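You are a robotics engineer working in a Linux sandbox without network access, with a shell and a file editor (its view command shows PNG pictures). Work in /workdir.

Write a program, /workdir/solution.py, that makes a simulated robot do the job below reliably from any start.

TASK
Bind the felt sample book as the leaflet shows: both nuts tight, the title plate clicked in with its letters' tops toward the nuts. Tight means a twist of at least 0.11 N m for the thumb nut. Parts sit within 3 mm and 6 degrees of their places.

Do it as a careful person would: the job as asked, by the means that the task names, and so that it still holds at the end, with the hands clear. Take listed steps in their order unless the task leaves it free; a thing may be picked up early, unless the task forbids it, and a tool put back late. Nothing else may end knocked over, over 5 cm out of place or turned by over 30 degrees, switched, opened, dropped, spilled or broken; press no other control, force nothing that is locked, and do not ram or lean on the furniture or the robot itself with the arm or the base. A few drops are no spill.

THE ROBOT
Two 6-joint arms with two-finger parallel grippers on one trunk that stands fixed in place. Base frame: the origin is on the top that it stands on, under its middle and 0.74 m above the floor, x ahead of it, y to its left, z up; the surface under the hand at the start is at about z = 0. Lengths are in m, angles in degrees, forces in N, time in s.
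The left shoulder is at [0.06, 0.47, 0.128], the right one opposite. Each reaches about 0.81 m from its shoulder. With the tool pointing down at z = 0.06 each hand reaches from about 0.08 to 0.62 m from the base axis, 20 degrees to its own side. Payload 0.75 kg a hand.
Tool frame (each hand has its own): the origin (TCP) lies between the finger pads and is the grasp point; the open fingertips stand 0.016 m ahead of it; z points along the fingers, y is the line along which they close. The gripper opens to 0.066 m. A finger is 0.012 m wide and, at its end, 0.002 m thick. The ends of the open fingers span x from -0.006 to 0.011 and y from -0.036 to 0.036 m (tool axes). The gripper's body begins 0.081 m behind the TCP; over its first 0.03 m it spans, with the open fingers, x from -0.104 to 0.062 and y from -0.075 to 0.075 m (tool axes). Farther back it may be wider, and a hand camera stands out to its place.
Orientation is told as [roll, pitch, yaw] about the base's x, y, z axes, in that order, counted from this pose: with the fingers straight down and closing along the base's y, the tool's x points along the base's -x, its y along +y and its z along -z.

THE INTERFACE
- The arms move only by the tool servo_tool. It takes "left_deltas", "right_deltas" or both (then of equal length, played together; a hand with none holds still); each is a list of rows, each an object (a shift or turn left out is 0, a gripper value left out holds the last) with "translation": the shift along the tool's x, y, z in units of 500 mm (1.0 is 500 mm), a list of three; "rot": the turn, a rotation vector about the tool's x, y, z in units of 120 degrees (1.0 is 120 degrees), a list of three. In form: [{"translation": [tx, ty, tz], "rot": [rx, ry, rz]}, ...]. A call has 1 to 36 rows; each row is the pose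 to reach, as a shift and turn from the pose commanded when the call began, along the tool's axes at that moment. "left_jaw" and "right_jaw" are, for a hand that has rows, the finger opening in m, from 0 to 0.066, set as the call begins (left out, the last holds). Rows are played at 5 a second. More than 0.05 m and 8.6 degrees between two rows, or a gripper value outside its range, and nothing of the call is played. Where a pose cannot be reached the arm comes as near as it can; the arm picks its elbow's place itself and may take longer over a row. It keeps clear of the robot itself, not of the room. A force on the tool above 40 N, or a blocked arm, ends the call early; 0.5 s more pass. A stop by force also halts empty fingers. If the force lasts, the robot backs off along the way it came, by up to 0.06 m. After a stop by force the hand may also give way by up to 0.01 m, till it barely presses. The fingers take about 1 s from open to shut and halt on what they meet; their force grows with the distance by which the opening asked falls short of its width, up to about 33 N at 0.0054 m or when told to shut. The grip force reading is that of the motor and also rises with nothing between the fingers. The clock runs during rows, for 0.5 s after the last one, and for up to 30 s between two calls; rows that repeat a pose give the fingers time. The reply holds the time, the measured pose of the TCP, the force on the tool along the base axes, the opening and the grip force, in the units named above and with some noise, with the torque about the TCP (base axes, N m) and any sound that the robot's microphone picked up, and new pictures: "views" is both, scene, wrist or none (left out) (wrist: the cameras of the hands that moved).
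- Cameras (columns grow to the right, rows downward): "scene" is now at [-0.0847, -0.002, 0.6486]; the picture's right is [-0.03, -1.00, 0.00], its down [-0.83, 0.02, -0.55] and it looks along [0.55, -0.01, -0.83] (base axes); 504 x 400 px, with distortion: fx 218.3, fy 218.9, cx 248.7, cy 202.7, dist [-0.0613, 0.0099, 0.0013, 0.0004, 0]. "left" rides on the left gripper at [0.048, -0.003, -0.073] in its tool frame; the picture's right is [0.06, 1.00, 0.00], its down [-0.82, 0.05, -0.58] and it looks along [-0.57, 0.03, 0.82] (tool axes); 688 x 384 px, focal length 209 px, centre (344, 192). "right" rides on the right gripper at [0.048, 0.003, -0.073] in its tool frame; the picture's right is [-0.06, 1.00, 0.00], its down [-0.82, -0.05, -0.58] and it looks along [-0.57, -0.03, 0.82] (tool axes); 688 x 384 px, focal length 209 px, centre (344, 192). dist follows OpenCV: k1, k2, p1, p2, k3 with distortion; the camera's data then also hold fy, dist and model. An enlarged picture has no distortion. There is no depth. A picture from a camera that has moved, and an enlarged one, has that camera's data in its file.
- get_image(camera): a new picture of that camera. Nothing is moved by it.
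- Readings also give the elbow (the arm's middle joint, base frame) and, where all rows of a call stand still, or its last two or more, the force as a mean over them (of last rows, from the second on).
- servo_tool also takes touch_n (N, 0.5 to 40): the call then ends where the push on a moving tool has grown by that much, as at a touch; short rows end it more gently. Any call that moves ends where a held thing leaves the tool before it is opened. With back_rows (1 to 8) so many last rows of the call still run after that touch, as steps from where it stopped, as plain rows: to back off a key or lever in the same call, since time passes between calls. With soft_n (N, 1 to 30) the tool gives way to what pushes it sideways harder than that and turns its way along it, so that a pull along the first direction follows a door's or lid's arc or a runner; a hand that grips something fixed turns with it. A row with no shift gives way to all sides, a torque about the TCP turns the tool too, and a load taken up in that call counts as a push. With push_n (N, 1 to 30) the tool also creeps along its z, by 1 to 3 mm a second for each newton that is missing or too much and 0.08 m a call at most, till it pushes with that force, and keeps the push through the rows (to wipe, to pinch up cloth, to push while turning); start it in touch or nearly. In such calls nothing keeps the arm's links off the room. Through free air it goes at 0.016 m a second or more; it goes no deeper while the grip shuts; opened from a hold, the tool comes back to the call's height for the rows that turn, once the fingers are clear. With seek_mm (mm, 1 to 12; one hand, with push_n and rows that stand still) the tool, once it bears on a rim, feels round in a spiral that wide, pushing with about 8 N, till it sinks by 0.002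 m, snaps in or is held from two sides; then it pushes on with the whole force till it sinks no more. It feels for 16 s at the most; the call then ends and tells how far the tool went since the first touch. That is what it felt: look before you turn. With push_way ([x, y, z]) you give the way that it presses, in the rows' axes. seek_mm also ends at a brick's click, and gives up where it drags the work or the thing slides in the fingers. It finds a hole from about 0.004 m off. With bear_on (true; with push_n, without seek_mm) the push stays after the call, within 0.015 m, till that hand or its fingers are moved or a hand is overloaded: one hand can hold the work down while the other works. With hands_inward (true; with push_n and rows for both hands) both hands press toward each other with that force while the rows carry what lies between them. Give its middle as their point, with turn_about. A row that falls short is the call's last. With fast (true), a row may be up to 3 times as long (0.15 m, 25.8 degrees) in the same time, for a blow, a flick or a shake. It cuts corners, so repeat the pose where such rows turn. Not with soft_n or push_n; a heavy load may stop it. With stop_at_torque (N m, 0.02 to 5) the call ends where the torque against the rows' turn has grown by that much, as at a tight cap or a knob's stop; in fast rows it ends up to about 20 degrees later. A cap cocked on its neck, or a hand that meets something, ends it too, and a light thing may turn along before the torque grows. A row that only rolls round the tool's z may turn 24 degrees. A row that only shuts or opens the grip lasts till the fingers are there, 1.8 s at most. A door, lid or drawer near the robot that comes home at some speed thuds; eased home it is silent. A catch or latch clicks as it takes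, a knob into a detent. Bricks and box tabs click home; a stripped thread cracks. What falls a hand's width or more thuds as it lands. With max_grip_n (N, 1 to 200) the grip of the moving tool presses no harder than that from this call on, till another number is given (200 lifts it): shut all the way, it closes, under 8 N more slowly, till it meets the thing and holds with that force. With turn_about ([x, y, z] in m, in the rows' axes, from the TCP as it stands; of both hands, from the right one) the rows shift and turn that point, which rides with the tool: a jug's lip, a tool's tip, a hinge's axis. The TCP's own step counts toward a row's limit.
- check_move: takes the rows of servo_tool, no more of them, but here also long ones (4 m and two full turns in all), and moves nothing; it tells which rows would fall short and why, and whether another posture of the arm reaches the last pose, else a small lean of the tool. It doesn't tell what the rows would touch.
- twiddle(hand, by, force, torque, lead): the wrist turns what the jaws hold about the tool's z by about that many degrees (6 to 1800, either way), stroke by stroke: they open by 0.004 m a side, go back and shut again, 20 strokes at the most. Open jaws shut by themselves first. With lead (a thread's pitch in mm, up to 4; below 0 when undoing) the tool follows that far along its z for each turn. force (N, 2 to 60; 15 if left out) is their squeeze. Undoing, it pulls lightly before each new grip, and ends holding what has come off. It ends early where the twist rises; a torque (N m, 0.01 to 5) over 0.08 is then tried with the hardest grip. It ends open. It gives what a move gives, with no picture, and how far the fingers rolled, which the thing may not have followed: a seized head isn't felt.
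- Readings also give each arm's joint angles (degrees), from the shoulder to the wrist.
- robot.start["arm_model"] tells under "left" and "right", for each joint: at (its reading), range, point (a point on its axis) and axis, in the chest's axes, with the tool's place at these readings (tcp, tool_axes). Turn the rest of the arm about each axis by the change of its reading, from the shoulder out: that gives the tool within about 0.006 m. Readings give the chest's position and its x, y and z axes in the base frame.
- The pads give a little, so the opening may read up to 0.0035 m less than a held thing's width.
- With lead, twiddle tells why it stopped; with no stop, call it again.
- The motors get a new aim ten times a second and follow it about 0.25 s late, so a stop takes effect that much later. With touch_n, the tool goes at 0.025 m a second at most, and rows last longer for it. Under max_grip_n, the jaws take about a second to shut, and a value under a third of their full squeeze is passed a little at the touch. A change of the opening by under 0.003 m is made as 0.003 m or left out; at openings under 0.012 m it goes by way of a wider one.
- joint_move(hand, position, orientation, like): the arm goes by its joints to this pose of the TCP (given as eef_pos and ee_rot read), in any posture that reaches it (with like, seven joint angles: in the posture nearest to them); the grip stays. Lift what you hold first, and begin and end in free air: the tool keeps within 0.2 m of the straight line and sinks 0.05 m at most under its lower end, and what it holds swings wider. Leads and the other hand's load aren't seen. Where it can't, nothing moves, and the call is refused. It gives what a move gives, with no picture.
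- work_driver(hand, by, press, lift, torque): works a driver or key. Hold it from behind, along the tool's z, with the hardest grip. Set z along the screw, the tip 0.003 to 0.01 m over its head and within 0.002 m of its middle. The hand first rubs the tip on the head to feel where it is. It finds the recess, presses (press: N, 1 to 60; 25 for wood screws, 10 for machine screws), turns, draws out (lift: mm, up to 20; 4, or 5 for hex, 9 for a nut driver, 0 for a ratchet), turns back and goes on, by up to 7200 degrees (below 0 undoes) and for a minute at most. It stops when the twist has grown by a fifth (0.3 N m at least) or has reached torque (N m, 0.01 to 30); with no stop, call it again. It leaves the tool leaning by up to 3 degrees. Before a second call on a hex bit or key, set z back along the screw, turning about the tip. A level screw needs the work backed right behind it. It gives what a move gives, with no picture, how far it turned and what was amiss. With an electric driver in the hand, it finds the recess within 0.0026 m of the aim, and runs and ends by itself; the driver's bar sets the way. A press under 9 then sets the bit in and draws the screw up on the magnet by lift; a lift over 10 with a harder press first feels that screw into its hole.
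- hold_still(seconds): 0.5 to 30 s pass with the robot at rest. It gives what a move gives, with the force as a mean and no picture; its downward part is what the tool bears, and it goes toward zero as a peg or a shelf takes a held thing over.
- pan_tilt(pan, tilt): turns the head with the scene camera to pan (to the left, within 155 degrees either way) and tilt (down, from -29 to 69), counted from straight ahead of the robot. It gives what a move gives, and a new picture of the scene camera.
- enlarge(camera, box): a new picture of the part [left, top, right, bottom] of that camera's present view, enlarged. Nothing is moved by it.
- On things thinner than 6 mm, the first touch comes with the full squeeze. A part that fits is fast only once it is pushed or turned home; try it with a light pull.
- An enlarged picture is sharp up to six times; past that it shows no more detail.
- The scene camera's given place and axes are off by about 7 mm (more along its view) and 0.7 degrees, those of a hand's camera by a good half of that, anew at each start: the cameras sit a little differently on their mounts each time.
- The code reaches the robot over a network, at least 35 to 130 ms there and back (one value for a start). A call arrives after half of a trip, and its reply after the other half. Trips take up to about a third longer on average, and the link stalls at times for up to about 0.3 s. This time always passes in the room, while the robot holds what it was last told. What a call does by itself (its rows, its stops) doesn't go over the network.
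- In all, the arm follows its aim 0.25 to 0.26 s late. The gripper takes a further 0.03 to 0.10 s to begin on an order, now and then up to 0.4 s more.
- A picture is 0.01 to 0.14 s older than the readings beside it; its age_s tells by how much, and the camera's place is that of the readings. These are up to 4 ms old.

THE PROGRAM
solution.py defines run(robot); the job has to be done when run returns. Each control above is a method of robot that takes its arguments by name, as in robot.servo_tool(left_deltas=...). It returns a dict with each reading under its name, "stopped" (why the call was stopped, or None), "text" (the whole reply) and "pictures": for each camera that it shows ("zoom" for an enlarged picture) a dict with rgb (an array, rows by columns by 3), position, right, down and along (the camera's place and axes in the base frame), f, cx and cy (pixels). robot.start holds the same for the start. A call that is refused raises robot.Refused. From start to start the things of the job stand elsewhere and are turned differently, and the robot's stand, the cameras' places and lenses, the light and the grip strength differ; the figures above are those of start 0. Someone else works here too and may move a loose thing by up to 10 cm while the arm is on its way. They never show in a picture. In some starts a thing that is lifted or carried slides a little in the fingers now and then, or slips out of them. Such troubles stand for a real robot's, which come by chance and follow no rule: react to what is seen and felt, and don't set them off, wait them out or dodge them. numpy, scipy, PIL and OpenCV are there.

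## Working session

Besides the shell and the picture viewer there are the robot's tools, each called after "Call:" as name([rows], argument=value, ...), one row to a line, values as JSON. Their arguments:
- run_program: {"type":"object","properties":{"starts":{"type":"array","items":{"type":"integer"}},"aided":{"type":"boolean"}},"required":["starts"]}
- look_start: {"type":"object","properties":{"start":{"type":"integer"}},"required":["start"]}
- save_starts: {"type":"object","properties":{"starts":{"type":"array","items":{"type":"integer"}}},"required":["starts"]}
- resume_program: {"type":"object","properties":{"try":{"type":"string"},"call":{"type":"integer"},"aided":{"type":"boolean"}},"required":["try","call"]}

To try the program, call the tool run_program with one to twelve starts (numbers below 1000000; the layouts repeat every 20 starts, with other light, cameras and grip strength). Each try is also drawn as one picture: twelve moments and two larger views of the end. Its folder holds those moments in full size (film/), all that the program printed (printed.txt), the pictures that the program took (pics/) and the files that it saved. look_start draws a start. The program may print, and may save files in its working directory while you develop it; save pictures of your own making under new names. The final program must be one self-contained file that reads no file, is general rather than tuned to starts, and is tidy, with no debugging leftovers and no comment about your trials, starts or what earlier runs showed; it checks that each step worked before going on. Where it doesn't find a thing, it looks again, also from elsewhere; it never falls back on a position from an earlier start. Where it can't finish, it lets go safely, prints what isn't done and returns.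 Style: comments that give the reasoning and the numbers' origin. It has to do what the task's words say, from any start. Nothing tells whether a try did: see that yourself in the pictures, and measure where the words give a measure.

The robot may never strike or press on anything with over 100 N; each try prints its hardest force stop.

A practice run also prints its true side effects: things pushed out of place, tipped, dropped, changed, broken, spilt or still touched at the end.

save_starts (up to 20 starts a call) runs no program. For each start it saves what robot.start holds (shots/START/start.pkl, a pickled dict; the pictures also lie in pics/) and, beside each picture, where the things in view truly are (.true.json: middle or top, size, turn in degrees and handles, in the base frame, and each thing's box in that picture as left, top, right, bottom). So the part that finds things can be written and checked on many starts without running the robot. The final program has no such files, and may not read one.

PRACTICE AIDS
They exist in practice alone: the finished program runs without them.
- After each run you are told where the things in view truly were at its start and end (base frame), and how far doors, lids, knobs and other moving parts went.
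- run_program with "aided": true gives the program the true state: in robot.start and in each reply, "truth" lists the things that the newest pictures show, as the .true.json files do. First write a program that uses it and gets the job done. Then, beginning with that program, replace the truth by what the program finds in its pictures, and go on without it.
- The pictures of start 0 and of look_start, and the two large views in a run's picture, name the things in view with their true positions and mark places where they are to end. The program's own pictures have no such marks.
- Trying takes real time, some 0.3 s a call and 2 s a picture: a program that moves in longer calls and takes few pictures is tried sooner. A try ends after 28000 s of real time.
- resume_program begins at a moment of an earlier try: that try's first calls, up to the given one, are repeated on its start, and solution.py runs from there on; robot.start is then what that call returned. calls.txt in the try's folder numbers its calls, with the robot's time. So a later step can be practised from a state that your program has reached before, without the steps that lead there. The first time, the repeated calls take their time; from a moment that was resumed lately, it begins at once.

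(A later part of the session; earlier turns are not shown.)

```bash
cd /workdir; cat src/b_kit.py src/c_arm.py
```

```text
# ---------------------------------------------------------------- the kit
# Sizes (mm) and colours were measured in close pictures of the kit. The board's axes:
# x away from the robot, y to the left, origin on the table under its middle. A part with
# holes has its origin on its underside, midway between the holes.
# The rails and the nest are fixed to the board, so once that is found they tell where to look
# first for each part. A part that does not show there is sought all over the board.

TABLE, BOARD, RIM, WOOD = (130, 130, 126), (78, 78, 76), (42, 38, 36), (108, 82, 54)
CARD, STRIP, BRASS, BLACK, WHITE = (132, 131, 124), (96, 76, 52), (105, 76, 16), (20, 20, 20), (135, 135, 132)
FELTS = {"green": (34, 82, 34), "blue": (28, 50, 112), "red": (112, 28, 26),
         "yellow": (140, 108, 18), "pink": (130, 72, 86)}  # in the leaflet's order
LEAF_RAILS = [(-72, 175), (108, -175), (108, 175), (-72, -175), (18, 175)]
COVER_RAILS = (18, -175)
SPACER_RAILS = [(-90, 335), (0, 335), (90, 335), (-90, -335), (0, -335)]
HOLES = [(0, 40, 3.3), (0, -40, 3.3)]  # x, y and radius
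BOARD_TOP, RAIL_TOP, POST_TOP = 12 * MM, 20 * MM, 42 * MM  # the posts from the back's underside
RESTING = spread_of([0.3, 0.3, 0.15], [0.1, 0.1, 0.15])  # how far a thing at rest may be off
IN_NEST = spread_of([0.7, 0.7, 0.1], [0.1, 0.1, 0.6])  # the back cover has 1 mm of play
JOLTED = spread_of([2, 1, 0.1], [0.1, 0.1, 0.8])  # an opening finger can push it right across that


class Part(Thing):
    """A thing to be handled. T is None while it is lost, and `last` is where it was last known.

    It is gripped across `width` at `middle`, with the fingers' lowest corner `bite` below
    its underside, and it adds `rise` to the stack.
    """

    play = spread_of([0.35, 0.35, 0.4], [0.2, 0.6, 0.35])  # 6 mm holes on 5 mm posts
    near_seat = 3 * MM  # the task's tolerance
    yaw_step, look_alike = 4, (0, np.pi)  # a search's step in degrees, and the headings that it confuses
    likeness = 1.2  # of 9 at most: in a search, even a faint one is worth a closer look
    # How it may lie, as (head start in edges met, tilt, spread): flat is the likeliest.
    postures = [(10, np.zeros(3), spread_of([3, 3, 0.2], [0.2, 0.2, 3]))] + [
        (0, np.array([x, y, 0]) * DEG, spread_of(5, [6, 10, 4]))
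        for x, y in [*product((0, -14, 14), (0, -25, 25)), (0, -50), (0, 50), (0, -75), (0, 75)]]

    def __init__(self, name, solids, T, middle, width, rise, bite=1.7):
        super().__init__(name, solids, T, RESTING)
        self.middle, self.width, self.rise, self.bite = np.array(middle) * MM, width * MM, rise * MM, bite * MM
        self.last, self.home = T[:3, 3], T @ pose(at=self.middle)  # home: on its rails
        self.seat = None  # its place in the back cover's axes
        self.misses = 0  # how often in a row the fingers failed to get it
        self.creases = []  # solids whose edges are too soft to measure by, but tell how it lies

    def lose(self):
        if self.T is not None:
            self.T, self.last, self.rides = None, self.T[:3, 3], None


class Nut(Part):
    """A thumb nut: round, 18 mm wide and 13 mm high. It may stand either way up, lie on its side or lean."""

    play = spread_of([0.15, 0.15, 1], 0.5)
    near_seat = 8 * MM  # beside the post it would lie farther off; on it, it must never be lifted
    yaw_step, look_alike = 360, (0,)
    postures = [(5, np.array([tilt, 0, 0]), spread_of([3, 3, 0.2], 0.2)) for tilt in (0, np.pi)] + [
        (0, np.array([np.cos(way), np.sin(way), 0]) * tilt * DEG, spread_of([3, 3, 1], 12))
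        for tilt in (90, 55, 135) for way in np.arange(10) * np.pi / 5]

    def __init__(self, near):
        super().__init__("thumb nut", nut_solids(), near, (0, 0, 8.1), 18, 13)
        self.lose()  # the nuts have no fixed place


class Plate(Part):
    """The title plate. Its sides are as grey as the board, so that only its white face stands out there."""

    likeness = 0.5  # it scores about 1

    def __init__(self, T):
        body, face = (box((-10.3, 10.3), (-30.5, 30.5), zs, WHITE) for zs in ((0, 5.3), (5.3, 5.32)))
        super().__init__("title plate", [body], T, (0, 0, 0), 20, 6, bite=-1.8)
        self.creases = [face]


def board_solids():
    """The table, the board with its rim, each part's rails, two pegs and the nest."""
    solids = [box((-600, 600), (-900, 900), (-10, 0), TABLE, edges=False),
              box((-140, 140), (-415, 415), (0, 12), RIM),
              box((-136, 136), (-415, 415), (11, 12.5), BOARD),
              box((141, 400), (-260, 260), (0, 0.5), 0.6 * np.array(TABLE), edges=False)]  # in the leaflet's shade
    for s in (-1, 1):
        for x, y in SPACER_RAILS:
            solids.append(box((x - 14, x + 14), (y + s * 46, y + s * 54), (12, 20), WOOD))
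        for x, y in LEAF_RAILS + [COVER_RAILS]:
            solids.append(box((x - 34.5, x - 8.5), (y + s * 41, y + s * 49), (12, 20), WOOD))
        solids.append(box((86, 114), (s * 12, s * 20), (12, 20), WOOD))
        solids.append(drum(35, s * 40, [(2, 12), (2, 19)], 0.8 * np.array(WOOD), sides=12))
        for t in (-1, 1):  # the corners of the nest
            solids.append(box((t * 28.3 - 60, t * 36 - 60), (s * 55.7, s * 77), (12, 15), WOOD))
            solids.append(box((t * 14.7 - 60, t * 36 - 60), (s * 69.3, s * 77), (12, 15), WOOD))
    return solids


def leaflet_solids():
    """The leaflet leans back just behind the board. It stands loose, so no hand may touch it."""
    return [Solid([(x, y, z) for x, z in ((162, 0), (172, 0), (358, 266), (348, 266)) for y in (-230, 230)],
                  TABLE, edges=False)]


def leaf_solids(number, felt):
    """The card, its felt, and its tab, which steps along the edge from leaf to leaf."""
    return [box((-44, 8), (-57, 65), (0, 2), CARD, holes=HOLES),
            box((-40.8, -11.1), (-52.8, 61), (1.5, 4.6), felt),
            box((8 - 10.4 * number, -2.4 - 10.4 * number), (-68, -57), (0, 2), felt, edges=False)]


def cover_solids():
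    """The front cover with the brass frame that takes the title plate."""
    frame = [box((-27 + s * 10.4, -27 + s * 12.1), (-28.3, 36.3), (2, 5), BRASS) for s in (-1, 1)]
    frame += [box((-39.1, -14.9), (4 + s * 30.5, 4 + s * 32.3), (2, 5), BRASS) for s in (-1, 1)]
    return [box((-44, 8), (-57, 65), (0, 3), (20, 54, 52), holes=HOLES)] + frame


def back_solids():
    posts = [drum(0, y, [(2.5, 4), (2.5, 40.9), (1.6, 42)], BRASS) for _, y, _ in HOLES]
    return [box((-46, 10), (-69, 69), (0, 4.8), (34, 36, 42))] + posts


def nut_solids():
    """Collar, cone, knurled head and top, and the bore's two dark mouths. The head mirrors the dark ground."""
    return [drum(0, 0, [(6.2, 0), (6.2, 2)], BRASS),
            drum(0, 0, [(6.2, 1.8), (8.9, 3.8)], BRASS, sides=24),
            drum(0, 0, [(8.9, 3.8), (8.9, 11.9)], 0.75 * np.array(BRASS), sides=24),
            drum(0, 0, [(8.9, 11.9), (7.7, 13)], BRASS, sides=24),
            *[drum(0, 0, [(r, z - 0.03), (r, z + 0.03)], (40, 28, 8)) for r, z in ((3.5, 0), (2.7, 13))]]


def finger_solids(opening):
    """The fingers, from the middle of their ends: true to shape for 20 mm, masked beyond."""
    solids = []
    for s in (-1, 1):
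        def level(z, xs, ys):
            return [(x, s * (opening / MM / 2 + y), z) for x in xs for y in ys]
        solids += [Solid(level(0, (-1.25, 8.85), (0, 1.55)) + level(-20, (-8.8, 12.6), (2.1, 10.6)), BLACK),
                   Solid(level(-15, (-7.7, 12.3), (1, 9)) + level(-80, (-37, 25), (5, 42)), None),
                   Solid(level(-58, (-19, 28), (16, 110)) + level(-85, (-19, 28), (16, 110)), None)]
    return solids


@lru_cache
def hand_solids(narrow, wide):
    """The room that the hand takes while its fingers go between two openings, with 1.5 mm to spare."""
    solids = [box((-104, 62), (-75, 75), (-127, -97), None), box((-45, 45), (-45, 45), (-230, -127), None),
              box((28, 67), (-25, 25), (-110, -76), None)]  # body, wrist and camera
    for s in (-1, 1):
        def level(z, xs, thickness):
            return [(x, s * y, z) for x in xs for y in (narrow / MM / 2, wide / MM / 2 + thickness)]
        solids += [Solid(level(0, (-2.7, 10.3), 3) + level(-20, (-10.3, 14.1), 12), None),
                   Solid(level(-20, (-10.3, 14.1), 12) + level(-85, (-38, 28), 43), None)]
    return solids


class Kit:
    """Everything on the board, where it is believed to be."""

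    def __init__(self, T):
        def at(x, y, z=RAIL_TOP / MM):
            return T @ pose(at=np.array([x, y, z]) * MM)
        self.board = Thing("board", board_solids(), T)
        self.leaflet = Thing("leaflet", leaflet_solids(), T)
        self.back = Part("back cover", back_solids(), at(-42, 0, 12), (-18, 0, 0), 56, 5, bite=-1)
        self.nest = self.back.T
        self.pages = []  # bottom to top, as the leaflet shows them
        for number, (colour, felt) in enumerate(FELTS.items()):
            self.pages += [
                Part(f"{colour} leaf", leaf_solids(number, felt), at(*LEAF_RAILS[number]), (-18, 0, 0), 52, 2),
                Part(f"spacer {number + 1}", [box((-8, 8), (-57, 57), (0, 2.9), STRIP, holes=HOLES)],
                     at(*SPACER_RAILS[number]), (0, 0, 0), 16, 3)]
        self.spacers = self.pages[1::2]
        self.cover = Part("front cover", cover_solids(), at(*COVER_RAILS), (-18, 0, 0), 52, 3, bite=0.4)
        self.pages.append(self.cover)
        for page, height in zip(self.pages, np.cumsum([part.rise for part in [self.back, *self.pages]])):
            page.seat = pose(at=height * UP)
        self.plate = Plate(at(100, 0))
        self.plate.seat = self.cover.seat @ pose(at=np.array([-27, 4, 3]) * MM)
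        self.nuts = [Nut(at(60, 0)), Nut(at(60, 0))]

    def things(self):
        """All whose place is known."""
        things = (self.board, self.leaflet, self.back, *self.pages, self.plate, *self.nuts)
        return [t for t in things if t.T is not None and (t.rides is not self.back or self.back.T is not None)]

    def bound(self):
        return [t for t in self.things() if t.rides is self.back]

    def book(self):
        """The back cover and what is bound to it as one part, with its middle on its top."""
        solids = [Solid(apply(part.seat, solid.corners) / MM, solid.colour,
                        edges=len(solid.edges) > 0 and part.spread is not None)
                  for part in self.bound() for solid in part.solids]
        height = sum(part.rise for part in self.bound() if part in self.pages) + self.back.rise
        return Part("book", self.back.solids + solids, self.back.T, (-18, 0, height / MM), 56, 0)

    def nested(self, error=1.5 * MM):
        """Whether the book is in its nest, allowing for 1 mm of play there and for the pictures' error."""
        return np.abs(self.back.corners() - apply(self.nest, self.back.shape())).max() < 1 * MM + error

    def seated(self, part):
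        """Whether the part lies in its seat, in any way round that has the same shape."""
        if part.seat is None:
            return False
        there = apply(self.back.T @ part.seat, part.shape())
        return np.linalg.norm(part.corners()[:, None] - there, axis=2).min(1).max() < part.near_seat

    def hangs(self, page):
        """Whether a page is jammed aslant with both holes on the posts."""
        holes = np.array(HOLES) * [MM, MM, 0]
        there = apply(inverse(self.back.T) @ page.T, holes)
        return page.T[2, 2] < np.cos(8 * DEG) and np.abs(np.abs(there) - np.abs(holes))[:, :2].max() < 2.5 * MM

    def bind(self, part):
        """From now on the part is taken to lie in its seat and to move with the back cover."""
        part.T, part.rides = self.back.T @ part.seat, self.back
        self.disturb()

    def disturb(self):
        """After a touch the book may stand anywhere in its play, and its upper parts in theirs."""
        self.back.spread = IN_NEST
        buried = [t for t in self.bound() if t in self.pages][:-2]  # too little of these shows to fit them
        for part in self.bound():
            part.T, part.spread = self.back.T @ part.seat, None if part in buried else part.play

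    def within(self, points):
        """The space where parts are sought: the board and the table around it, up to the leaflet."""
        local = apply(inverse(self.board.T), points)
        return (local[..., 0] > -0.26) & (local[..., 0] < 0.172) & (np.abs(local[..., 1]) < 0.5)


# ---------------------------------------------------------------- an arm

JOINTS = [0, 1, 3, 4, 5, 6]  # the third of the seven readings is no joint
TIPS = pose(at=(0, 0, 16 * MM))  # "tool" below is the middle of the finger ends, 16 mm past the TCP
FINGERS_DOWN = np.diag([-1.0, 1.0, -1.0])
ROLL = np.eye(6)[5]  # the last joint, here counted anticlockwise as seen from behind either hand
SUBSETS = [np.flatnonzero([k >> j & 1 for j in range(6)]) for k in range(1, 64)]

# What lies between an arm's readings and the truth, as standard deviations: the arm's
# stand, its joints' zeros, their flex per metre of lever, the camera's seat on its mount,
# and a rest that changes with the posture.
STAND, ZEROS, FLEX, MOUNT, REST = slice(0, 6), slice(6, 12), slice(12, 18), slice(18, 24), slice(24, 30)
REST_SPREAD = spread_of(0.6, 0.1)
ERROR_SPREAD = block_diag(spread_of([14, 12, 1.5], [0.2, 0.2, 1]),
                          np.diag((np.array([1.5, 1, 1, 3, 2.5, 3, 0.1, 2, 2, 2, 2, 0.1]) * DEG) ** 2),
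                          spread_of([0.6, 0.6, 0.3], 0.5), REST_SPREAD)

# Measured in free air: a joint hangs below its command by SAG per metre of lever, and friction
# holds it STICKING + GRINDING * lever short of there. It lands within about SCATTER.
SAG = np.array([0, 2.05, 1.6, 0, 0, 0]) * DEG
STICKING = np.array([0.2, 0.15, 0.2, 0.16, 0.2, 0.17]) * DEG
GRINDING = np.array([0, 1.4, 1.0, 0, 0, 0]) * DEG
SAG_LOAD = 8  # N on the hand bend the joints as far as SAG
SCATTER = 0.17 * DEG

# The elbow reads 11 degrees when the arm is straight. Plans keep 25 mm of reach in hand for
# the way there and for aligning, and 10 degrees of roll.
STRETCHED, BENT, ROLLED = 16 * DEG, 45 * DEG, 160 * DEG


class Setback(Exception):
    """A step did not work out."""


class Arm:
    """One arm. Poses are true ones: its pictures teach it how far off its readings are."""

    def __init__(self, robot, side):
        self.robot, self.side, self.sign = robot, side, 1 if side == "left" else -1
        start, model = robot.start, robot.start["arm_model"][side]
        chest = pose(np.transpose(start["chest axes"]), start["chest position"])
        self.mirror = np.where(ROLL, -np.sign(np.dot(model["axis"][-1], model["tool_axes"][2])), 1)
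        self.home = np.array(model["at"])[JOINTS] * DEG * self.mirror
        # Commands lead the joints by some degrees, so plans stay 4 short of the stops.
        self.limits = np.sort(np.array(model["range"])[JOINTS] * DEG * self.mirror[:, None]) + [4 * DEG, -4 * DEG]
        self.limits[[2, 4], 0] = STRETCHED  # neither the elbow nor the wrist may flip
        self.points = apply(chest, np.array(model["point"])[JOINTS])
        self.axes = unit(np.array(model["axis"])[JOINTS] @ chest[:3, :3].T) * self.mirror[:, None]
        self.end = chest @ pose(np.transpose(model["tool_axes"]), model["tcp"])
        self.end[:3, :3] = turn(turn_vector(self.end[:3, :3]))
        self.errors, self.spread = np.zeros(len(ERROR_SPREAD)), ERROR_SPREAD.copy()
        self.trim = np.zeros((2, 6))  # learnt extra lead for each joint, going down and going up
        self.held = self.grip = self.taken_from = None  # a part, its pose in the tool's axes, and the tool's then
        self.heard = ""
        self.read(start)
        self.looked_from = self.aim = self.easy = self.q  # the last picture's joints, their command, a seed for plans
        self.sent = self.chain(self.q)[0]
        self.field = View(start["pictures"][side], camera_pose(start["pictures"][side]))
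        self.mount = inverse(self.sent) @ self.field.T
        self.eye = inverse(TIPS) @ self.mount

    def chain(self, q):
        """The TCP as the robot reads it at these joint angles, and its Jacobian."""
        moved, axes, points = np.eye(4), np.empty((6, 3)), np.empty((6, 3))
        for j, rot in enumerate(turn(self.axes * (q - self.home)[:, None])):
            axes[j], points[j] = moved[:3, :3] @ self.axes[j], apply(moved, self.points[j])
            moved = moved @ pose(rot, self.points[j] - rot @ self.points[j])
        T = moved @ self.end
        return T, np.vstack([np.cross(axes, T[:3, 3] - points).T, axes.T])

    def ask(self, control, **arguments):
        try:
            return control(**arguments)
        except self.robot.Refused as refusal:
            raise Setback(refusal) from refusal

    def read(self, reply):
        self.reply, self.opening = reply, reply[f"{self.side}_opening"]
        self.heard += reply.get("heard") or ""
        self.q = np.array(reply[f"{self.side}_joint angles"])[JOINTS] * DEG * self.mirror
        rot = Rotation.from_euler("xyz", reply[f"{self.side}_ee_rot"], degrees=True).as_matrix()
        self.refine(pose(rot @ FINGERS_DOWN, reply[f"{self.side}_eef_pos"]), 1)

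    def refine(self, tcp, trust):
        """The joints read to 0.1 degree only; the TCP's reading refines them about fivefold."""
        T, jacobian = self.chain(self.q)
        weight = 1 / leeway_of(1, 1)
        self.q = self.q + np.linalg.lstsq(np.vstack([jacobian * weight[:, None], np.eye(6) * trust / DEG]),
                                          np.r_[gap(tcp, T) * weight, np.zeros(6)], rcond=None)[0]

    def picture(self, around=None):
        """A picture from the hand, enlarged up to threefold around the points if any are given."""
        if around is None:
            picture = self.ask(self.robot.get_image, camera=self.side)["pictures"][self.side]
        else:
            self.field.T, size = self.camera(), self.field.size
            pixels = self.field.project(around)
            half = size / 2 * np.clip(np.max((np.ptp(pixels, axis=0) + 30) / size), 1 / 3, 1)
            middle = np.clip((pixels.min(0) + pixels.max(0)) / 2, half, size - half)
            box = np.r_[middle - half, middle + half].round().astype(int).tolist()
            picture = self.ask(self.robot.enlarge, camera=self.side, box=box)["pictures"]["zoom"]
        self.refine(camera_pose(picture) @ inverse(self.mount), 0.1)  # a joint may have slipped meanwhile
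        return picture

    def tool(self, q=None, errors=None):
        """Where the finger ends truly are at these joint readings."""
        q, errors = self.q if q is None else q, self.errors if errors is None else errors
        bent = q + errors[ZEROS] + errors[FLEX] * self.chain(q)[1][2]
        return nudged(nudged(np.eye(4), errors[STAND]) @ self.chain(bent)[0] @ TIPS, errors[REST])

    def camera(self, errors=None):
        errors = self.errors if errors is None else errors
        return self.tool(errors=errors) @ nudged(np.eye(4), errors[MOUNT]) @ self.eye

    def camera_doubt(self):
        """How the camera's pose depends on the errors, and its spread before a new picture."""
        keep = np.ones(len(self.errors))  # what was learnt of the rest fades over 40 degrees of the joints' travel
        keep[REST] = np.exp(-np.linalg.norm((self.q - self.looked_from)[:5]) / (40 * DEG) - 0.01)
        self.errors, self.spread, self.looked_from = self.errors * keep, self.spread * np.outer(keep, keep), self.q
        self.spread[REST, REST] += REST_SPREAD * (1 - keep[-1] ** 2)
        now = self.camera()
        slopes = np.column_stack([gap(self.camera(self.errors + 1e-6 * e), now) / 1e-6 for e in np.eye(len(keep))])
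        return slopes, slopes @ self.spread @ slopes.T + spread_of(0.05, 0.02)

    def learn(self, slopes, before, seen_from, after):
        """A Kalman update from where a picture turned out to be taken."""
        gain = self.spread @ slopes.T @ np.linalg.inv(before)
        self.errors = self.errors + gain @ gap(seen_from, self.camera())
        self.spread = self.spread - gain @ (before - after) @ gain.T

    def slopes(self, q, point):
        """The Jacobian of a point that moves with the tool."""
        T, jacobian = self.chain(q + self.errors[ZEROS])
        jacobian[:3] += np.cross(jacobian[3:].T, point - T[:3, 3]).T
        return jacobian

    def arched(self, T, height):
        """T raised along the shoulder's arc, which slopes outward by about one in seven.

        For a plumb step the wrist would have to help, and having less friction it would start first.
        """
        out = T[:3, 3] - [*self.points[0][:2], self.points[1][2]]
        return pose(at=height * (UP - out[2] * (out - out[2] * UP) / np.sum(out[:2] ** 2))) @ T

    def solve(self, goal, q):
        """Joint angles near q that bring the tool to goal. At a joint's limit, the attitude gives way."""
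        left = self.tool(q)[:3, :3].T @ goal[:3, :3]
        q = q - ROLL * np.arctan2(left[1, 0] - left[0, 1], left[0, 0] + left[1, 1])
        weight = 1 / leeway_of(1, 3)
        for _ in range(25):
            T, room = self.tool(q), np.where(ROLL, [[-np.inf], [np.inf]], self.limits.T - q)
            step = lsq_linear(self.slopes(q, T[:3, 3]) * weight[:, None], gap(goal, T) * weight, room, "bvls").x
            q = q + step / max(1, np.abs(step).max() / 0.3)
            if np.abs(step).max() < 1e-4:
                break
        return np.r_[q[:5], np.clip((q[5] + np.pi) % (2 * np.pi) - np.pi, *self.limits[5])]

    def reaches(self, goal):
        """Whether the arm gets there with room to spare."""
        q = self.solve(goal, self.easy)
        inside = q[2] > BENT and q[4] > 2 * STRETCHED and abs(q[5]) < ROLLED
        return inside and np.abs(gap(goal, self.tool(q))).max() < 1e-3

    def command(self, q, way):
        """What to ask of the joints so that they get to q, moving each the given way (-1 to 1)."""
        lever = -self.chain(q)[1][2]
        lead = STICKING + GRINDING * np.abs(lever) + np.where(way > 0, self.trim[1], self.trim[0])
        return q - SAG * lever + way * lead + (1 - np.abs(way)) * (self.trim[1] - self.trim[0]) / 2

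    def rows(self, before, aim):
        """A step of the joints, cut to what rows may do: 50 mm and 8.6 degrees, or 24 of roll alone."""
        step = gap(self.chain(aim)[0], self.chain(before)[0])
        if np.array_equal(aim[:5], before[:5]):
            length = abs(aim[5] - before[5]) / (23 * DEG)
        else:
            length = max(np.linalg.norm(step[:3]) / (45 * MM), np.linalg.norm(step[3:]) / (8.2 * DEG))
        return np.linspace(before, aim, int(length) + 2)[1:]

    def play(self, aims, jaw=None):
        """Send joint commands as rows. Rows count from the last commanded pose, so that is tracked."""
        aims = [row for before, aim in zip([self.aim, *aims], aims) for row in self.rows(before, aim)]
        for first in range(0, len(aims), 36):
            poses = [self.chain(aim)[0] for aim in aims[first:first + 36]]
            steps = [inverse(self.sent) @ T for T in poses]
            call = {f"{self.side}_deltas": [
                {"translation": (D[:3, 3] / 0.5).tolist(), "rot": (turn_vector(D[:3, :3]) / (120 * DEG)).tolist()}
                for D in steps]}
            if jaw is not None:
                call[f"{self.side}_jaw"] = float(jaw)
            self.read(self.ask(self.robot.servo_tool, **call))
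            self.sent, self.aim = poses[-1], aims[first + len(poses) - 1]
            if self.reply["stopped"]:
                self.sent, self.aim = self.chain(self.q)[0], self.q  # a stop leaves the command about there
                raise Setback(self.reply["stopped"])

    def hold(self, rows, jaw=None):
        self.play([self.aim] * rows, jaw)

    def roll(self, by):
        self.play([self.aim + ROLL * by])

    def bend(self, force):
        """What to add to the joints' command so that the hand bears straight down with this force.

        Asking for a deeper pose would push sideways too, through the wrist.
        """
        return -SAG * self.chain(self.q)[1][2] * force / SAG_LOAD

    def press(self, force, rows=3):
        """Bear down with this force from where the hand is."""
        self.play([self.command(self.q, np.sign(self.bend(1))) + self.bend(force)] * rows)

    def twist(self):
        """The torque that resists a clockwise roll."""
        return -np.dot(self.reply[f"{self.side}_torque"], self.chain(self.q)[0][:3, 2])

    def resync(self):
        """A joint move is the one way to give the commanded pose outright; this one stays in place."""
        aim = self.command(self.q, np.zeros(6))
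        T = self.chain(aim)[0]
        angles = Rotation.from_matrix(T[:3, :3] @ FINGERS_DOWN).as_euler("xyz", degrees=True)
        self.read(self.ask(self.robot.joint_move, hand=self.side, position=T[:3, 3].tolist(),
                           orientation=angles.tolist(), like=self.reply[f"{self.side}_joint angles"]))
        self.sent, self.aim = T, aim

    def follow(self, path, touching=False, bear=0, jaw=None):
        """Lead the joints along a path, bearing down with `bear` newtons, then ease off to where friction holds."""
        start, goal = self.q, path[-1]
        way = np.clip(np.diff([start, *path], axis=0) / (0.08 * DEG), -1, 1)  # under half the scatter, the lead fades
        aims = [self.command(q, w) + self.bend(bear) for q, w in zip(path, way)]
        idle = np.all(np.array(path) == start, axis=0)
        aims = [np.where(idle, self.aim, aim) for aim in aims + aims[-1:] + [self.command(goal, 0 * goal)]]
        self.play(aims, jaw)
        if not touching:  # in free air, what a joint fell short by is friction: learn a third of it
            for j in np.flatnonzero(np.abs(way[-1]) == 1):
                up = int(way[-1, j] > 0)
                self.trim[up, j] = np.clip(self.trim[up, j] + 0.3 * (goal - self.q)[j] * way[-1, j],
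                                           -STICKING[j], 2 * STICKING[j] + 0.5 * GRINDING[j])

    def move(self, *goals, pace=25 * MM, **options):
        """Straight lines through the goals, at most `pace` and 7 degrees a row.

        The roll is led by its joint, so it goes the way round that keeps within its range.
        """
        path = [self.q]
        for goal in goals:
            first, last = path[-1], self.solve(goal, path[-1])
            if np.linalg.norm(gap(goal, self.tool(last))[:3]) > 3 * MM:
                raise Setback(f"the {self.side} arm cannot reach {goal[:3, 3].round(3)}")
            start, roll = self.tool(first * (1 - ROLL)), last[5] - first[5]
            step = gap(self.tool(last * (1 - ROLL)), start)
            count = int(max(np.linalg.norm(step[:3]) / pace, (np.linalg.norm(step[3:]) + abs(roll)) / (7 * DEG))) + 1
            for share in np.arange(1, count + 1) / count:
                path.append(np.r_[self.solve(nudged(start, step * share), path[-1])[:5], first[5] + share * roll])
        self.follow(path[1:], **options)

    def nudge(self, goal, frame, leeway, touching=False):
        """One small step of tool @ frame toward goal, by the joints that leave the least error.

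        Every joint that moves adds its scatter, so the long levers stay still where they can.
        """
        now = self.tool() @ frame
        slopes, miss = self.slopes(self.q, now[:3, 3]) / leeway[:, None], gap(goal, now) / leeway
        best = None
        for subset in SUBSETS:
            part = slopes[:, subset]
            step = np.linalg.solve(part.T @ part + np.eye(len(subset)) / (4 * DEG) ** 2, part.T @ miss)
            cost = np.sum((part @ step - miss) ** 2) + np.sum(part ** 2) * SCATTER ** 2
            if best is None or cost < best[0]:
                best = cost, subset, step
        q = self.q.copy()
        q[best[1]] += best[2] / max(1, np.abs(best[2]).max() / (4 * DEG))  # what one row may turn
        self.follow([q], touching)

    def settle(self, goal, frame, leeway, tries=12, touching=False):
        """Nudge until within the leeway (shifts and turns about the base's axes).

        A tilt gets twice its leeway, as mending it takes the joints that scatter most. When the tries
        run out, the leeway grows threefold in six more, so as to end on a good step and not on a chance one.
        """
        for growth in np.r_[np.ones(tries - 1), np.linspace(1, 3, 7)]:
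            if np.all(np.abs(gap(goal, self.tool() @ frame)) < growth * leeway * [1, 1, 1, 2, 2, 1]):
                return
            self.nudge(goal, frame, leeway, touching)
```

```bash
cd /workdir; sed -n 1,430p src/d_job.py
```

```text
# ---------------------------------------------------------------- the job

WIDE_OPEN = 0.066
CRUISE = 0.075  # the posts' tips stand 0.054 m high
PAD = np.array([3.8, 0, 0]) * MM  # the middle of a finger's end lies a little off the wrist's axis
IN_GRIP = spread_of([2.5, 0.7, 1.2], [1.5, 3.5, 1])  # tool axes: flat pads leave sliding and pivoting
END_RADIUS = 6.5 * MM  # from the middle of a finger's end to its corners, with some room
SPINS = [turn(UP * angle * DEG) for angle in sorted(range(-180, 180, 15), key=abs)]
LEDGE = 10 * MM  # the posts' threaded ends are this long, and thinner than the rest
PITCH, LEAD_IN = 0.9 * MM, 4.5 * MM  # as seen; a nut sinks this far onto a post before it bites
STROKE = 135 * DEG  # either way; after three quarters of a turn the pads centre the nut the other way too
TIGHT = 0.17  # N m beyond the wrist's friction: the 0.11 asked, and three times the reading's noise
SURE = 40  # edges met less edges missed, of the 60 (a nut) to 200 (a leaf) that a close picture holds
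TIPS_BOX = [258, 108, 430, 204]  # the part of a hand camera's picture that holds the finger ends


def find_board(view):
    """Slide and turn the pattern of the coloured parts over the table until the hues agree.

    Gives the board's pose and the agreement, 1 at best. The felts lie 0.024 m high.
    """
    pixel = 4 * MM
    table = from_above(np.array([0.35, 0, 0.024]), pixel, 400)
    pixels = view.project(table.on_level(all_pixels(table), 0.024))
    hues = tones(sample(view.smooth(1), pixels))[..., 1:]
    hues = (hues - np.median(hues[view.holds(pixels)], axis=0)) * view.holds(pixels)[..., None]
    model = from_above(np.array([0, 0, 0.024]), pixel, 220)
    pattern = np.nan_to_num(tones(render(model, Kit(np.eye(4)).things(), all_pixels(model))[0]))[..., 1:]
    pattern = (pattern - pattern.mean((0, 1))).astype(np.float32)
    found = []
    for yaw in np.arange(-90, 90, 1.5):
        turned = cv2.warpAffine(pattern, cv2.getRotationMatrix2D(tuple(model.centre), yaw, 1), tuple(model.size))
        _, score, _, corner = cv2.minMaxLoc(cv2.matchTemplate(hues.astype(np.float32), turned, cv2.TM_CCORR))
        found.append((score / np.sum(pattern ** 2), yaw, corner))
    score, yaw, corner = max(found)
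    return level_pose(table.on_level(corner + model.centre, 0.024) * [1, 1, 0], yaw * DEG), score


def pointing(across, lean):
    """Tool axes for fingers that close along `across`, leaning so that the camera's side goes down."""
    return np.column_stack([np.cross(across, -UP), across, -UP]) @ turn([0, -lean, 0])


def crosswise(side, lean=0):
    """The same for fingers that close along x, with the camera toward +y (side 1) or -y (side -1)."""
    return pointing(np.array([side, 0.0, 0]), lean * DEG)


def spiral(k):
    """The k-th offset of a search that spreads evenly from its middle, by the golden angle."""
    return turn(UP * k * 137.5 * DEG)[0] * np.sqrt(k)


def gape(part):
    """The opening for a part: 7 mm of room a side."""
    return min(WIDE_OPEN, part.width + 0.014)


class Binder:
    """The job's steps. One arm works at a time, and the other waits parked."""

    def __init__(self, robot):
        self.robot = robot
        self.arms = [Arm(robot, "left"), Arm(robot, "right")]
        self.kit = self.working = None
        self.book_checked = False

    def park(self, arm):
        """Over the bare table beside the trunk, out of the other arm's way and the head's view."""
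        rest = pose(crosswise(arm.sign), (0.14, arm.sign * 0.28, 0.15))
        now = arm.tool()
        arm.move(raised(now, max(0, CRUISE - now[2, 3])), rest, pace=35 * MM)
        self.working = None

    def find_fingers(self, arm):
        """The camera's seat is only roughly known: find the finger ends in its view, against the bare table."""
        behind = Thing("table", [box((-300, 300), (-300, 300), (100, 110), TABLE, edges=False)], np.eye(4))
        near_edge = apply(self.kit.board.T, self.kit.board.solids[1].corners)[:, 0].min()
        for before, y in ((0.07, 0.26), (0.09, 0.22), (0.11, 0.18)):
            spot = (near_edge - before, arm.sign * y, 0.08)
            arm.move(pose(crosswise(arm.sign), spot), jaw=0.038)
            view = View(arm.ask(self.robot.enlarge, camera=arm.side, box=TIPS_BOX)["pictures"]["zoom"], arm.eye)
            fingers = Thing("fingers", finger_solids(arm.opening), np.eye(4), spread_of(3, 0.25))
            ends = outline(view, fingers, 12)[0]
            fingers.T = pose(at=dark_shift(view, ends[ends[:, 2] > -0.012], 0.02))  # by their last 12 mm
            edges, _ = fit(view, [fingers, behind], [fingers], [(4, 4), (2, 4), (1, 4), (1, 3)])
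            print("fingers", edges.met.mean(), (inverse(fingers.T) @ arm.eye)[:3, 3] / MM)  #D
            if edges.met.mean() > 0.75:
                arm.eye = inverse(fingers.T) @ arm.eye
                return
        raise Setback(f"the {arm.side} camera does not show its fingers")

    def surroundings(self, arm):
        return self.kit.things() + [Thing("fingers", finger_solids(arm.opening), arm.tool(), rides=CAMERA)]

    def look(self, arm, around=None):
        """Take a picture with a hand's camera and correct the arm and the things by it.

        The view's `found` lists the things whose edges are where they are now believed to be.
        """
        picture = arm.picture(around)
        slopes, before = arm.camera_doubt()
        view, things, held = View(picture, arm.camera()), self.surroundings(arm), arm.held
        if held:
            held.T, held.spread = arm.tool() @ arm.grip, turned_spread(IN_GRIP, arm.tool()[:3, :3])
        free = [t for t in things if t.spread is not None and view.holds(view.project(t.corners())).any()]
        marks = [self.kit.board] + [t for t in free if t is not held]
        # The landmarks lie about 0.15 m from the camera.
        blur = view.f * np.sqrt(np.linalg.eigvalsh(before[:3, :3] / 0.15 ** 2 + before[3:, 3:])[-1])
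        if coarse_levels(blur):
            fit(view, things, [], coarse_levels(blur), before, marks)
        for thing in free:  # first the camera, then each doubtful thing alone, then all together
            if coarse_levels(view.blur(thing)):
                fit(view, things, [thing], coarse_levels(view.blur(thing)))
        edges, after = fit(view, things, free, [(1, 4), (1, 2)], before, marks)
        arm.learn(slopes, before, view.T, after[:6, :6])
        if held:
            arm.grip = inverse(arm.tool()) @ arm.camera() @ inverse(view.T) @ held.T
        self.note(arm, view, things, edges, blur)  #D
        view.things, view.found = things, []
        for k, thing in enumerate(free, 1):
            if edges.bear_out(things.index(thing), thing.T, 0.35 if thing is held else 0.55):  # the hand shades it
                view.found.append(thing)
                thing.spread = at_least(after[6 * k:6 * k + 6, 6 * k:6 * k + 6], RESTING)
        return view

    def is_clear(self, tool, part=None, shut=False):
        """Whether a hand at this pose is clear of everything but the part it is after."""
        openings = (0, 0) if shut else (part.width, gape(part)) if part else (0, WIDE_OPEN)
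        hand = Thing("hand", hand_solids(*openings), tool)
        others = [thing for thing in self.kit.things() if part is None or part not in (thing, thing.rides)]
        return all(clearance(hand, thing) > 0 for thing in others)

    def can_be(self, arm, tool, part=None):
        return arm.reaches(tool) and self.is_clear(tool, part)

    def hover(self, spot, height, back=0.0, swing=0.0):
        """Bring the nearer hand's camera to face a spot from above, or slantwise from `back` before it."""
        arm = min(self.arms, key=lambda arm: np.linalg.norm(spot - arm.points[0]))
        across = turn(UP * swing) @ unit(np.cross(UP, spot - arm.points[0]))
        for lean in range(0, 50, 10):
            rot = pointing(across, lean * DEG)
            tool = pose(rot, spot - height * rot[:, 2] - back * np.cross(across, UP))
            if self.can_be(arm, tool):
                self.travel(arm, tool, jaw=WIDE_OPEN)
                return arm
        return None

    def travel(self, arm, goal, jaw=None):
        """Up, across above the posts, and down to the goal, with the other arm parked."""
        if self.working not in (None, arm):
            self.park(self.working)
        self.working = arm
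        if jaw is not None and arm.tool()[2, 3] < CRUISE - 0.015:  # fingers must not move beside a post
            arm.move(raised(arm.tool(), CRUISE - arm.tool()[2, 3]))
        now = arm.tool()
        arm.move(*[raised(T, CRUISE - T[2, 3]) for T in (now, goal) if T[2, 3] < CRUISE], goal, jaw=jaw)

    def find(self, part):
        """Look for a lost part: where it was last known, then over the whole board, nearest first."""
        grid = product((-110, 0, 110), range(-300, 301, 100))  # the views overlap, so the fingers hide nothing for good
        spots = apply(self.kit.board.T, [(x * MM, y * MM, RAIL_TOP) for x, y in grid])
        near, tried = np.r_[part.last[:2], RAIL_TOP], []
        for spot in [near, *sorted(spots, key=lambda spot: np.linalg.norm(spot - near))]:
            arm = self.hover(spot, 0.12)
            if arm:
                for place, _ in likely_places(self.look(arm), self.surroundings(arm), part, spot, self.kit.within):
                    print("  candidate", place / MM)  #D
                    if all(np.linalg.norm(place - other) > 0.02 for other in tried):
                        tried.append(place)
                        if self.recognise(part, place):
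                            return True
        return False

    def recognise(self, part, place):
        """Look closely at a likely place, and from the side too, until one way of lying is left."""
        ways, around = [], place + 2 * (part.shape() - part.middle)
        for back, swing in ((0, 0), (0.13, 0), (0.13, 50), (0.13, -50)):
            arm = self.hover(place, 0.06, back, swing * DEG)
            if arm is None:
                continue
            view, others = self.look(arm, around), self.surroundings(arm)
            ways = weigh(view, others, part, ways)
            if not ways or ways[0][0] < SURE:
                places = likely_places(view, others, part, place, self.kit.within)
                if not places:
                    return False
                ways = ways_to_lie(view, others, part, *places[0])
                if part.seat is not None and np.linalg.norm((self.kit.back.T[:3, 3] - place)[:2]) < 0.08:
                    ways.append((10, self.kit.back.T @ part.seat, part.play))  # it may have fallen into its seat
                ways = weigh(view, others, part, ways)
            print("  ways", [(int(w), int(np.arccos(T[2, 2]) / DEG)) for w, T, _ in ways[:8]], ways[0][1][:3, 3] / MM)  #D
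            if ways[0][0] >= SURE and all(T[:3, 2] @ ways[0][1][:3, 2] > np.cos(15 * DEG) for _, T, _ in ways):
                break
        if ways and ways[0][0] >= SURE:
            _, part.T, part.spread = ways[0]
        return part.T is not None

    def find_kit(self):
        """The head looks for the board as it stands, then past the parked arms, then to either side."""
        for pan in (None, 0, 25, -25):
            reply = self.robot.start if pan is None else self.robot.pan_tilt(pan=pan, tilt=56)
            picture = reply["pictures"]["scene"]
            board, agreement = find_board(View(picture, camera_pose(picture)))
            print("board", board[:3, 3], turn_vector(board[:3, :3]) / DEG, agreement)  #D
            if agreement > 0.4:  # the head's small pictures wash out a third of the hues
                return Kit(board)
        raise Setback("the board is nowhere to be seen")

    def prepare(self):
        """Find the kit, and let each arm learn its errors from two pictures of it."""
        for arm in self.arms:
            self.park(arm)
            arm.resync()
        self.kit = self.find_kit()
        for arm in self.arms:
            self.find_fingers(arm)
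            for y, z in ((200, 170), (110, 110)):
                arm.move(self.kit.board.T @ pose(crosswise(arm.sign), np.array([-30, arm.sign * y, z]) * MM))
                self.look(arm)
            self.park(arm)
        for nut in self.kit.nuts:  # they are sought now, so that no finger comes down on one
            with suppress(Setback):
                self.find(nut)

    # ------------------------------------------------------------ taking and leaving

    def by_nearness(self, T):
        return sorted(self.arms, key=lambda arm: np.linalg.norm(T[:3, 3] - arm.points[0]))

    def flat_grips(self, part):
        """Arms and tool poses (the part's axes) that close on a flat part's long edges, handiest first.

        The wrist leans toward its own shoulder, which lengthens the reach. A part on rails
        is gripped past its underside, one on a bare surface with the finger ends down on that.
        """
        for bite in (part.bite, min(part.bite, -0.2 * MM)):
            for along in (0, 14, -14):
                for lean in (12, 20, 28, 36, -12) if bite == part.bite else (0, 12, 24, 36, -12):
                    for arm in self.by_nearness(part.T):
                        for side in (arm.sign, -arm.sign):
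                            rot = crosswise(side, lean)
                            depth = bite - END_RADIUS * abs(np.sin(lean * DEG))
                            yield arm, pose(rot, part.middle + [0, along * MM, -depth] - rot @ PAD)

    def rough_grips(self, part):
        """Grips that only serve to move a flat part that leans or is hemmed in.

        The hand may slope less than the part does. Its lower finger comes down beside the
        lower edge as far as there is room, and follows the ground from there as it closes.
        """
        slope = np.arctan2(part.T[2, 0], part.T[2, 2])
        for share, along, lean in product((0.5, 0.15, 1), (0, 20, -20, 45, -45), (0, 15, 30)):
            skew = turn([0, slope * (1 - share), 0])
            edge = np.array([-np.sign(slope) * part.width / 2, 0, 0])
            at = part.middle + [0, along * MM, 0] + skew[:, 2] * (edge @ skew[:, 2] + END_RADIUS * np.sin(lean * DEG))
            for arm, side in product(self.by_nearness(part.T), (1, -1)):
                rot = skew @ crosswise(side * arm.sign, lean)
                if arm.reaches(part.T @ pose(rot, at)):
                    for height in np.arange(0.5, 1.6 + 7 * abs(np.sin(slope)), 1) * MM:
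                        yield arm, pose(rot, at - rot @ PAD + height * part.T[2, :3])

    def nut_grips(self, nut, leans):
        """Arms and tool poses (the nut's axes) that close on its head, about square to its axis.

        The finger ends go 3.5 mm past its middle. Where the ground is in the way they stay
        higher, and take it with the pads' lower side.
        """
        middle, axis = apply(nut.T, nut.middle), nut.T[:3, 2]
        upright = abs(axis[2]) > np.cos(10 * DEG)
        for height, lean, arm, spin in product((0, 1.5, 3, 4.5), leans, self.by_nearness(nut.T), SPINS):
            across = spin @ unit(np.cross(UP, middle - arm.points[0] if upright else axis))
            if abs(across @ axis) < np.sin(11 * DEG):
                rot = pointing(across, lean * DEG)
                end = middle + (3.5 * rot[:, 2] + height * (UP - 0.8 * np.sign(lean) * rot[:, 0])) * MM
                yield arm, inverse(nut.T) @ pose(rot, end - rot @ PAD)

    def choose(self, part, grips, goals):
        """The first grip that suits both where the part lies and one of its goals, with that goal."""
        for arm, grip in grips:
            if self.can_be(arm, part.T @ grip, part):
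                for goal in goals(arm, grip):
                    if self.can_be(arm, goal @ grip, part):
                        return arm, grip, goal
        return None

    def pick(self, arm, part, grip, rough=False):
        """Stop 15 mm above the part and look again, as someone may have moved it meanwhile; then grip it."""
        self.travel(arm, raised(part.T @ grip, 0.015 + np.ptp(part.corners()[:, 2])), jaw=gape(part))
        part.spread = at_least(part.spread, spread_of([1, 1, 0.15], [0.1, 0.1, 1]))
        if part not in self.look(arm).found:
            raise Setback("it is not where it was")
        self.close_on(arm, part, grip, rough)

    def close_on(self, arm, part, grip, rough=False):
        """Go down to a grip and shut. The opening has to match the part's width."""
        tool = part.T @ grip
        arm.move(raised(tool, 0.008), pace=8 * MM)
        arm.settle(tool, np.eye(4), leeway_of([1.2, 1.2, 0.7], [1.5, 1, 1]), touching=rough)
        if rough or part in self.kit.pages and not self.is_clear(raised(tool, -2 * MM), part):
            # A thin edge is only caught with the finger ends on the ground. Fingers that slope
            # have to sink by up to 7 mm as they close, and the arm gives about 1 mm a newton.
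            arm.nudge(raised(tool, -2 * MM), np.eye(4), leeway_of([1.2, 1.2, 0.7], 1.5), touching=True)
            arm.press(1 + 8 * abs(tool[2, 1]), rows=2)
        arm.hold(1, jaw=0)
        print("  shut", arm.opening, inverse(part.T) @ arm.tool()[:, 3] / MM)  #D
        narrowest = 0.5 * MM if rough else part.width - 4 * MM  # the pads give by up to 3.5 mm
        if not narrowest < arm.opening < part.width + 1.5 * MM:
            part.misses += 1
            raise Setback("the fingers missed it")
        arm.held, arm.grip, arm.taken_from = part, inverse(arm.tool()) @ part.T, arm.tool()
        arm.grip[1, 3] -= apply(arm.grip, part.middle)[1]  # the fingers centre it
        part.rides, part.misses = CAMERA, 0

    def take(self, part, goal):
        """Pick up a flat part in a grip that suits a goal (back cover's axes), or move it to a better place."""
        plan = part.misses < 2 and self.choose(part, self.flat_grips(part), lambda arm, grip: [self.kit.back.T @ goal])
        if not plan:
            moved = part.misses % 2 == 0 and self.lay_out(part) or self.rake(part)
            raise Setback("it lay badly and has been moved" if moved else "no grip reaches it")
        arm, grip, _ = plan
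        self.pick(arm, part, grip)
        return arm

    def lay_out(self, part):
        """Take a part as it comes and let it down on free rails, face up and as level as the hand's lean allows."""
        def goals(arm, grip):
            for slope, height, home, heading in product(range(0, 70, 12), (2, 9, 16), free, (0, np.pi)):
                rot = turn(UP * heading) @ turn([0, -side * slope * DEG, 0])
                lowest = ((part.shape() - part.middle) @ rot[2]).min()
                goal = home @ pose(rot, (height * MM - lowest) * UP - rot @ part.middle)
                if abs((goal @ grip)[2, 1]) < np.sin(40 * DEG):
                    yield goal

        side = np.copysign(1, part.T[2, 0])  # of its upper edge
        free = [other.home for other in self.kit.pages if other is part or other.rides is self.kit.back]
        free.sort(key=lambda home: np.linalg.norm(gap(home, part.T)[:3]))
        plan = self.choose(part, self.rough_grips(part), goals)
        if plan:
            arm, grip, goal = plan
            print("  lay out", np.arctan2(part.T[2, 0], part.T[2, 2]) / DEG, arm.side, (part.T @ grip)[2, :3], (goal @ grip)[2, :3], goal[:3, 3] / MM)  #D
            self.pick(arm, part, grip, rough=True)
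            if arm.opening < part.width / 2:  # the lower finger has ridden over a steep edge: the pads hold its faces
                rot = turn([0, side * np.arccos(abs(grip[2, 1])), 0]) @ grip[:3, :3]
                grip = pose(rot, [part.middle[0] - side * part.width / 2, grip[1, 3], 0])
                goal = next((goal for goal in goals(arm, grip) if self.can_be(arm, goal @ grip, part)), None)
                if goal is None:
                    raise Setback("there is no room to lay it down")
                print("  swept", (goal @ grip)[2, :3], goal[:3, 3] / MM)  #D
            self.put_down(arm, goal @ grip)
        return bool(plan)

    def rake(self, part):
        """Move a part to where it lies level, with room for the fingers: push its edge, or else drag its face.

        The edge of a part that leans would duck under the fingers. On its face they go down the slope,
        where the felt's or the frame's edge catches them, and on along the ground. They slip by about 8 mm.
        """
        middle, ground = apply(part.T, part.middle), part.corners()[:, 2].min()
        across = unit(np.cross(part.T[:3, 1], UP))
        level = pose(np.column_stack([across, np.cross(UP, across), UP]), [*middle[:2], ground + 1 * MM])
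        inward = np.copysign(1, across @ (self.kit.board.T[:3, 3] - middle))
        for distance, side in product((0.02, 0.03, 0.045), (inward, -inward)):
            moved = Thing(part.name, part.solids, level @ pose(at=[side * distance, 0, 0] - part.middle))
            if (all(clearance(moved, thing) > 0 for thing in self.kit.things() if thing is not part)
                    and self.is_clear(moved.T @ pose(crosswise(1), part.middle), part)):
                way, sloping = side * across, side * part.T[:3, 0]
                edge = middle - sloping * part.width / 2 - 0.003 * way
                face = middle - sloping * part.width / 4 + part.rise * part.T[:3, 2]
                foot = face + sloping * min(distance, 0.75 * part.width)
                end = np.r_[(face + way * (distance + 0.008))[:2], min(foot[2], ground + part.rise)]
                if (sloping[2] > -np.sin(15 * DEG) and self.shove(part, way, edge, edge + way * (distance + 0.003))
                        or self.shove(part, way, face, foot, end, bear=3)):
                    part.misses = 0
                    return True
        return False

    def shove(self, part, facing, *points, bear=1.5):
        """Lead shut fingers through these points to push a part, with their flat back toward `facing`."""
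        for tilt, lean, arm, side in product((0, 14, -14, 28, -28), (0, 15), self.by_nearness(part.T), (1, -1)):
            rot = turn(np.cross(UP, facing) * tilt * DEG) @ pointing(side * facing, lean * DEG)
            tool, *path = [pose(rot, point - rot @ PAD + END_RADIUS * np.sin(lean * DEG) * UP) for point in points]
            if arm.reaches(tool) and arm.reaches(path[-1]) and self.is_clear(raised(tool, 1.5 * MM), part, shut=True):
                self.travel(arm, raised(tool, 0.02), jaw=0)
                self.look(arm)
                arm.move(raised(tool, 0.006), pace=8 * MM)
                arm.settle(tool, np.eye(4), leeway_of([0.8, 0.8, 1], 3), tries=8, touching=True)
                arm.move(*path, pace=3 * MM, touching=True, bear=bear)
                print("  shoved", part.name, tilt, lean, *[p / MM for p in points], gap(arm.tool(), path[-1])[:3] / MM, arm.reply[f"{arm.side}_force"])  #D
                back_off = pose(at=-0.002 * unit(points[-1] - points[0]))
                arm.move(raised(back_off @ arm.tool(), 0.02), pace=8 * MM, touching=True)
                return True
        return False

    def book_shows(self, arm, spread):
        """Whether a picture finds the book within this spread. A nut is round, and doesn't tell how it is turned."""
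        back = self.kit.back
        self.kit.disturb()
        back.spread = spread
        found = self.look(arm, back.corners()).found
        return any(back in (thing, thing.rides) for thing in found if thing not in self.kit.nuts)

    def find_book(self):
        """Look for the book all over the board. If it shows nowhere, a fallen page hides it where it was."""
        book = self.kit.book()
        was = book.T
        for part in (book, self.kit.back):
            part.lose()
        try:
            self.find(book)
        finally:
            self.kit.back.T = was if book.T is None else book.T

    def nest_book(self):
        """A mishap can drag the book onto the 3 mm high corners of its nest or beyond: lift it back in."""
        back, nest, self.book_checked = self.kit.back, self.kit.nest, True
        for lifts in range(6):
            arm, back.T = self.hover(back.home[:3, 3], 0.09), nest
            if arm is None or not lifts and self.book_shows(arm, IN_NEST) and self.kit.nested():
                return
            shows = [self.book_shows(arm, spread_of([doubt, doubt, 1], [1, 2, 0.7 * doubt])) for doubt in (7, 2)]
            if shows[-1]:
                back.T = level_pose([*back.T[:2, 3], BOARD_TOP], np.arctan2(back.T[1, 0], back.T[0, 0]))
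            else:
                back.T = nest
                self.find_book()
            print("  nest", shows, gap(back.T, nest) / leeway_of(1, 1))  #D
            self.kit.disturb()
```

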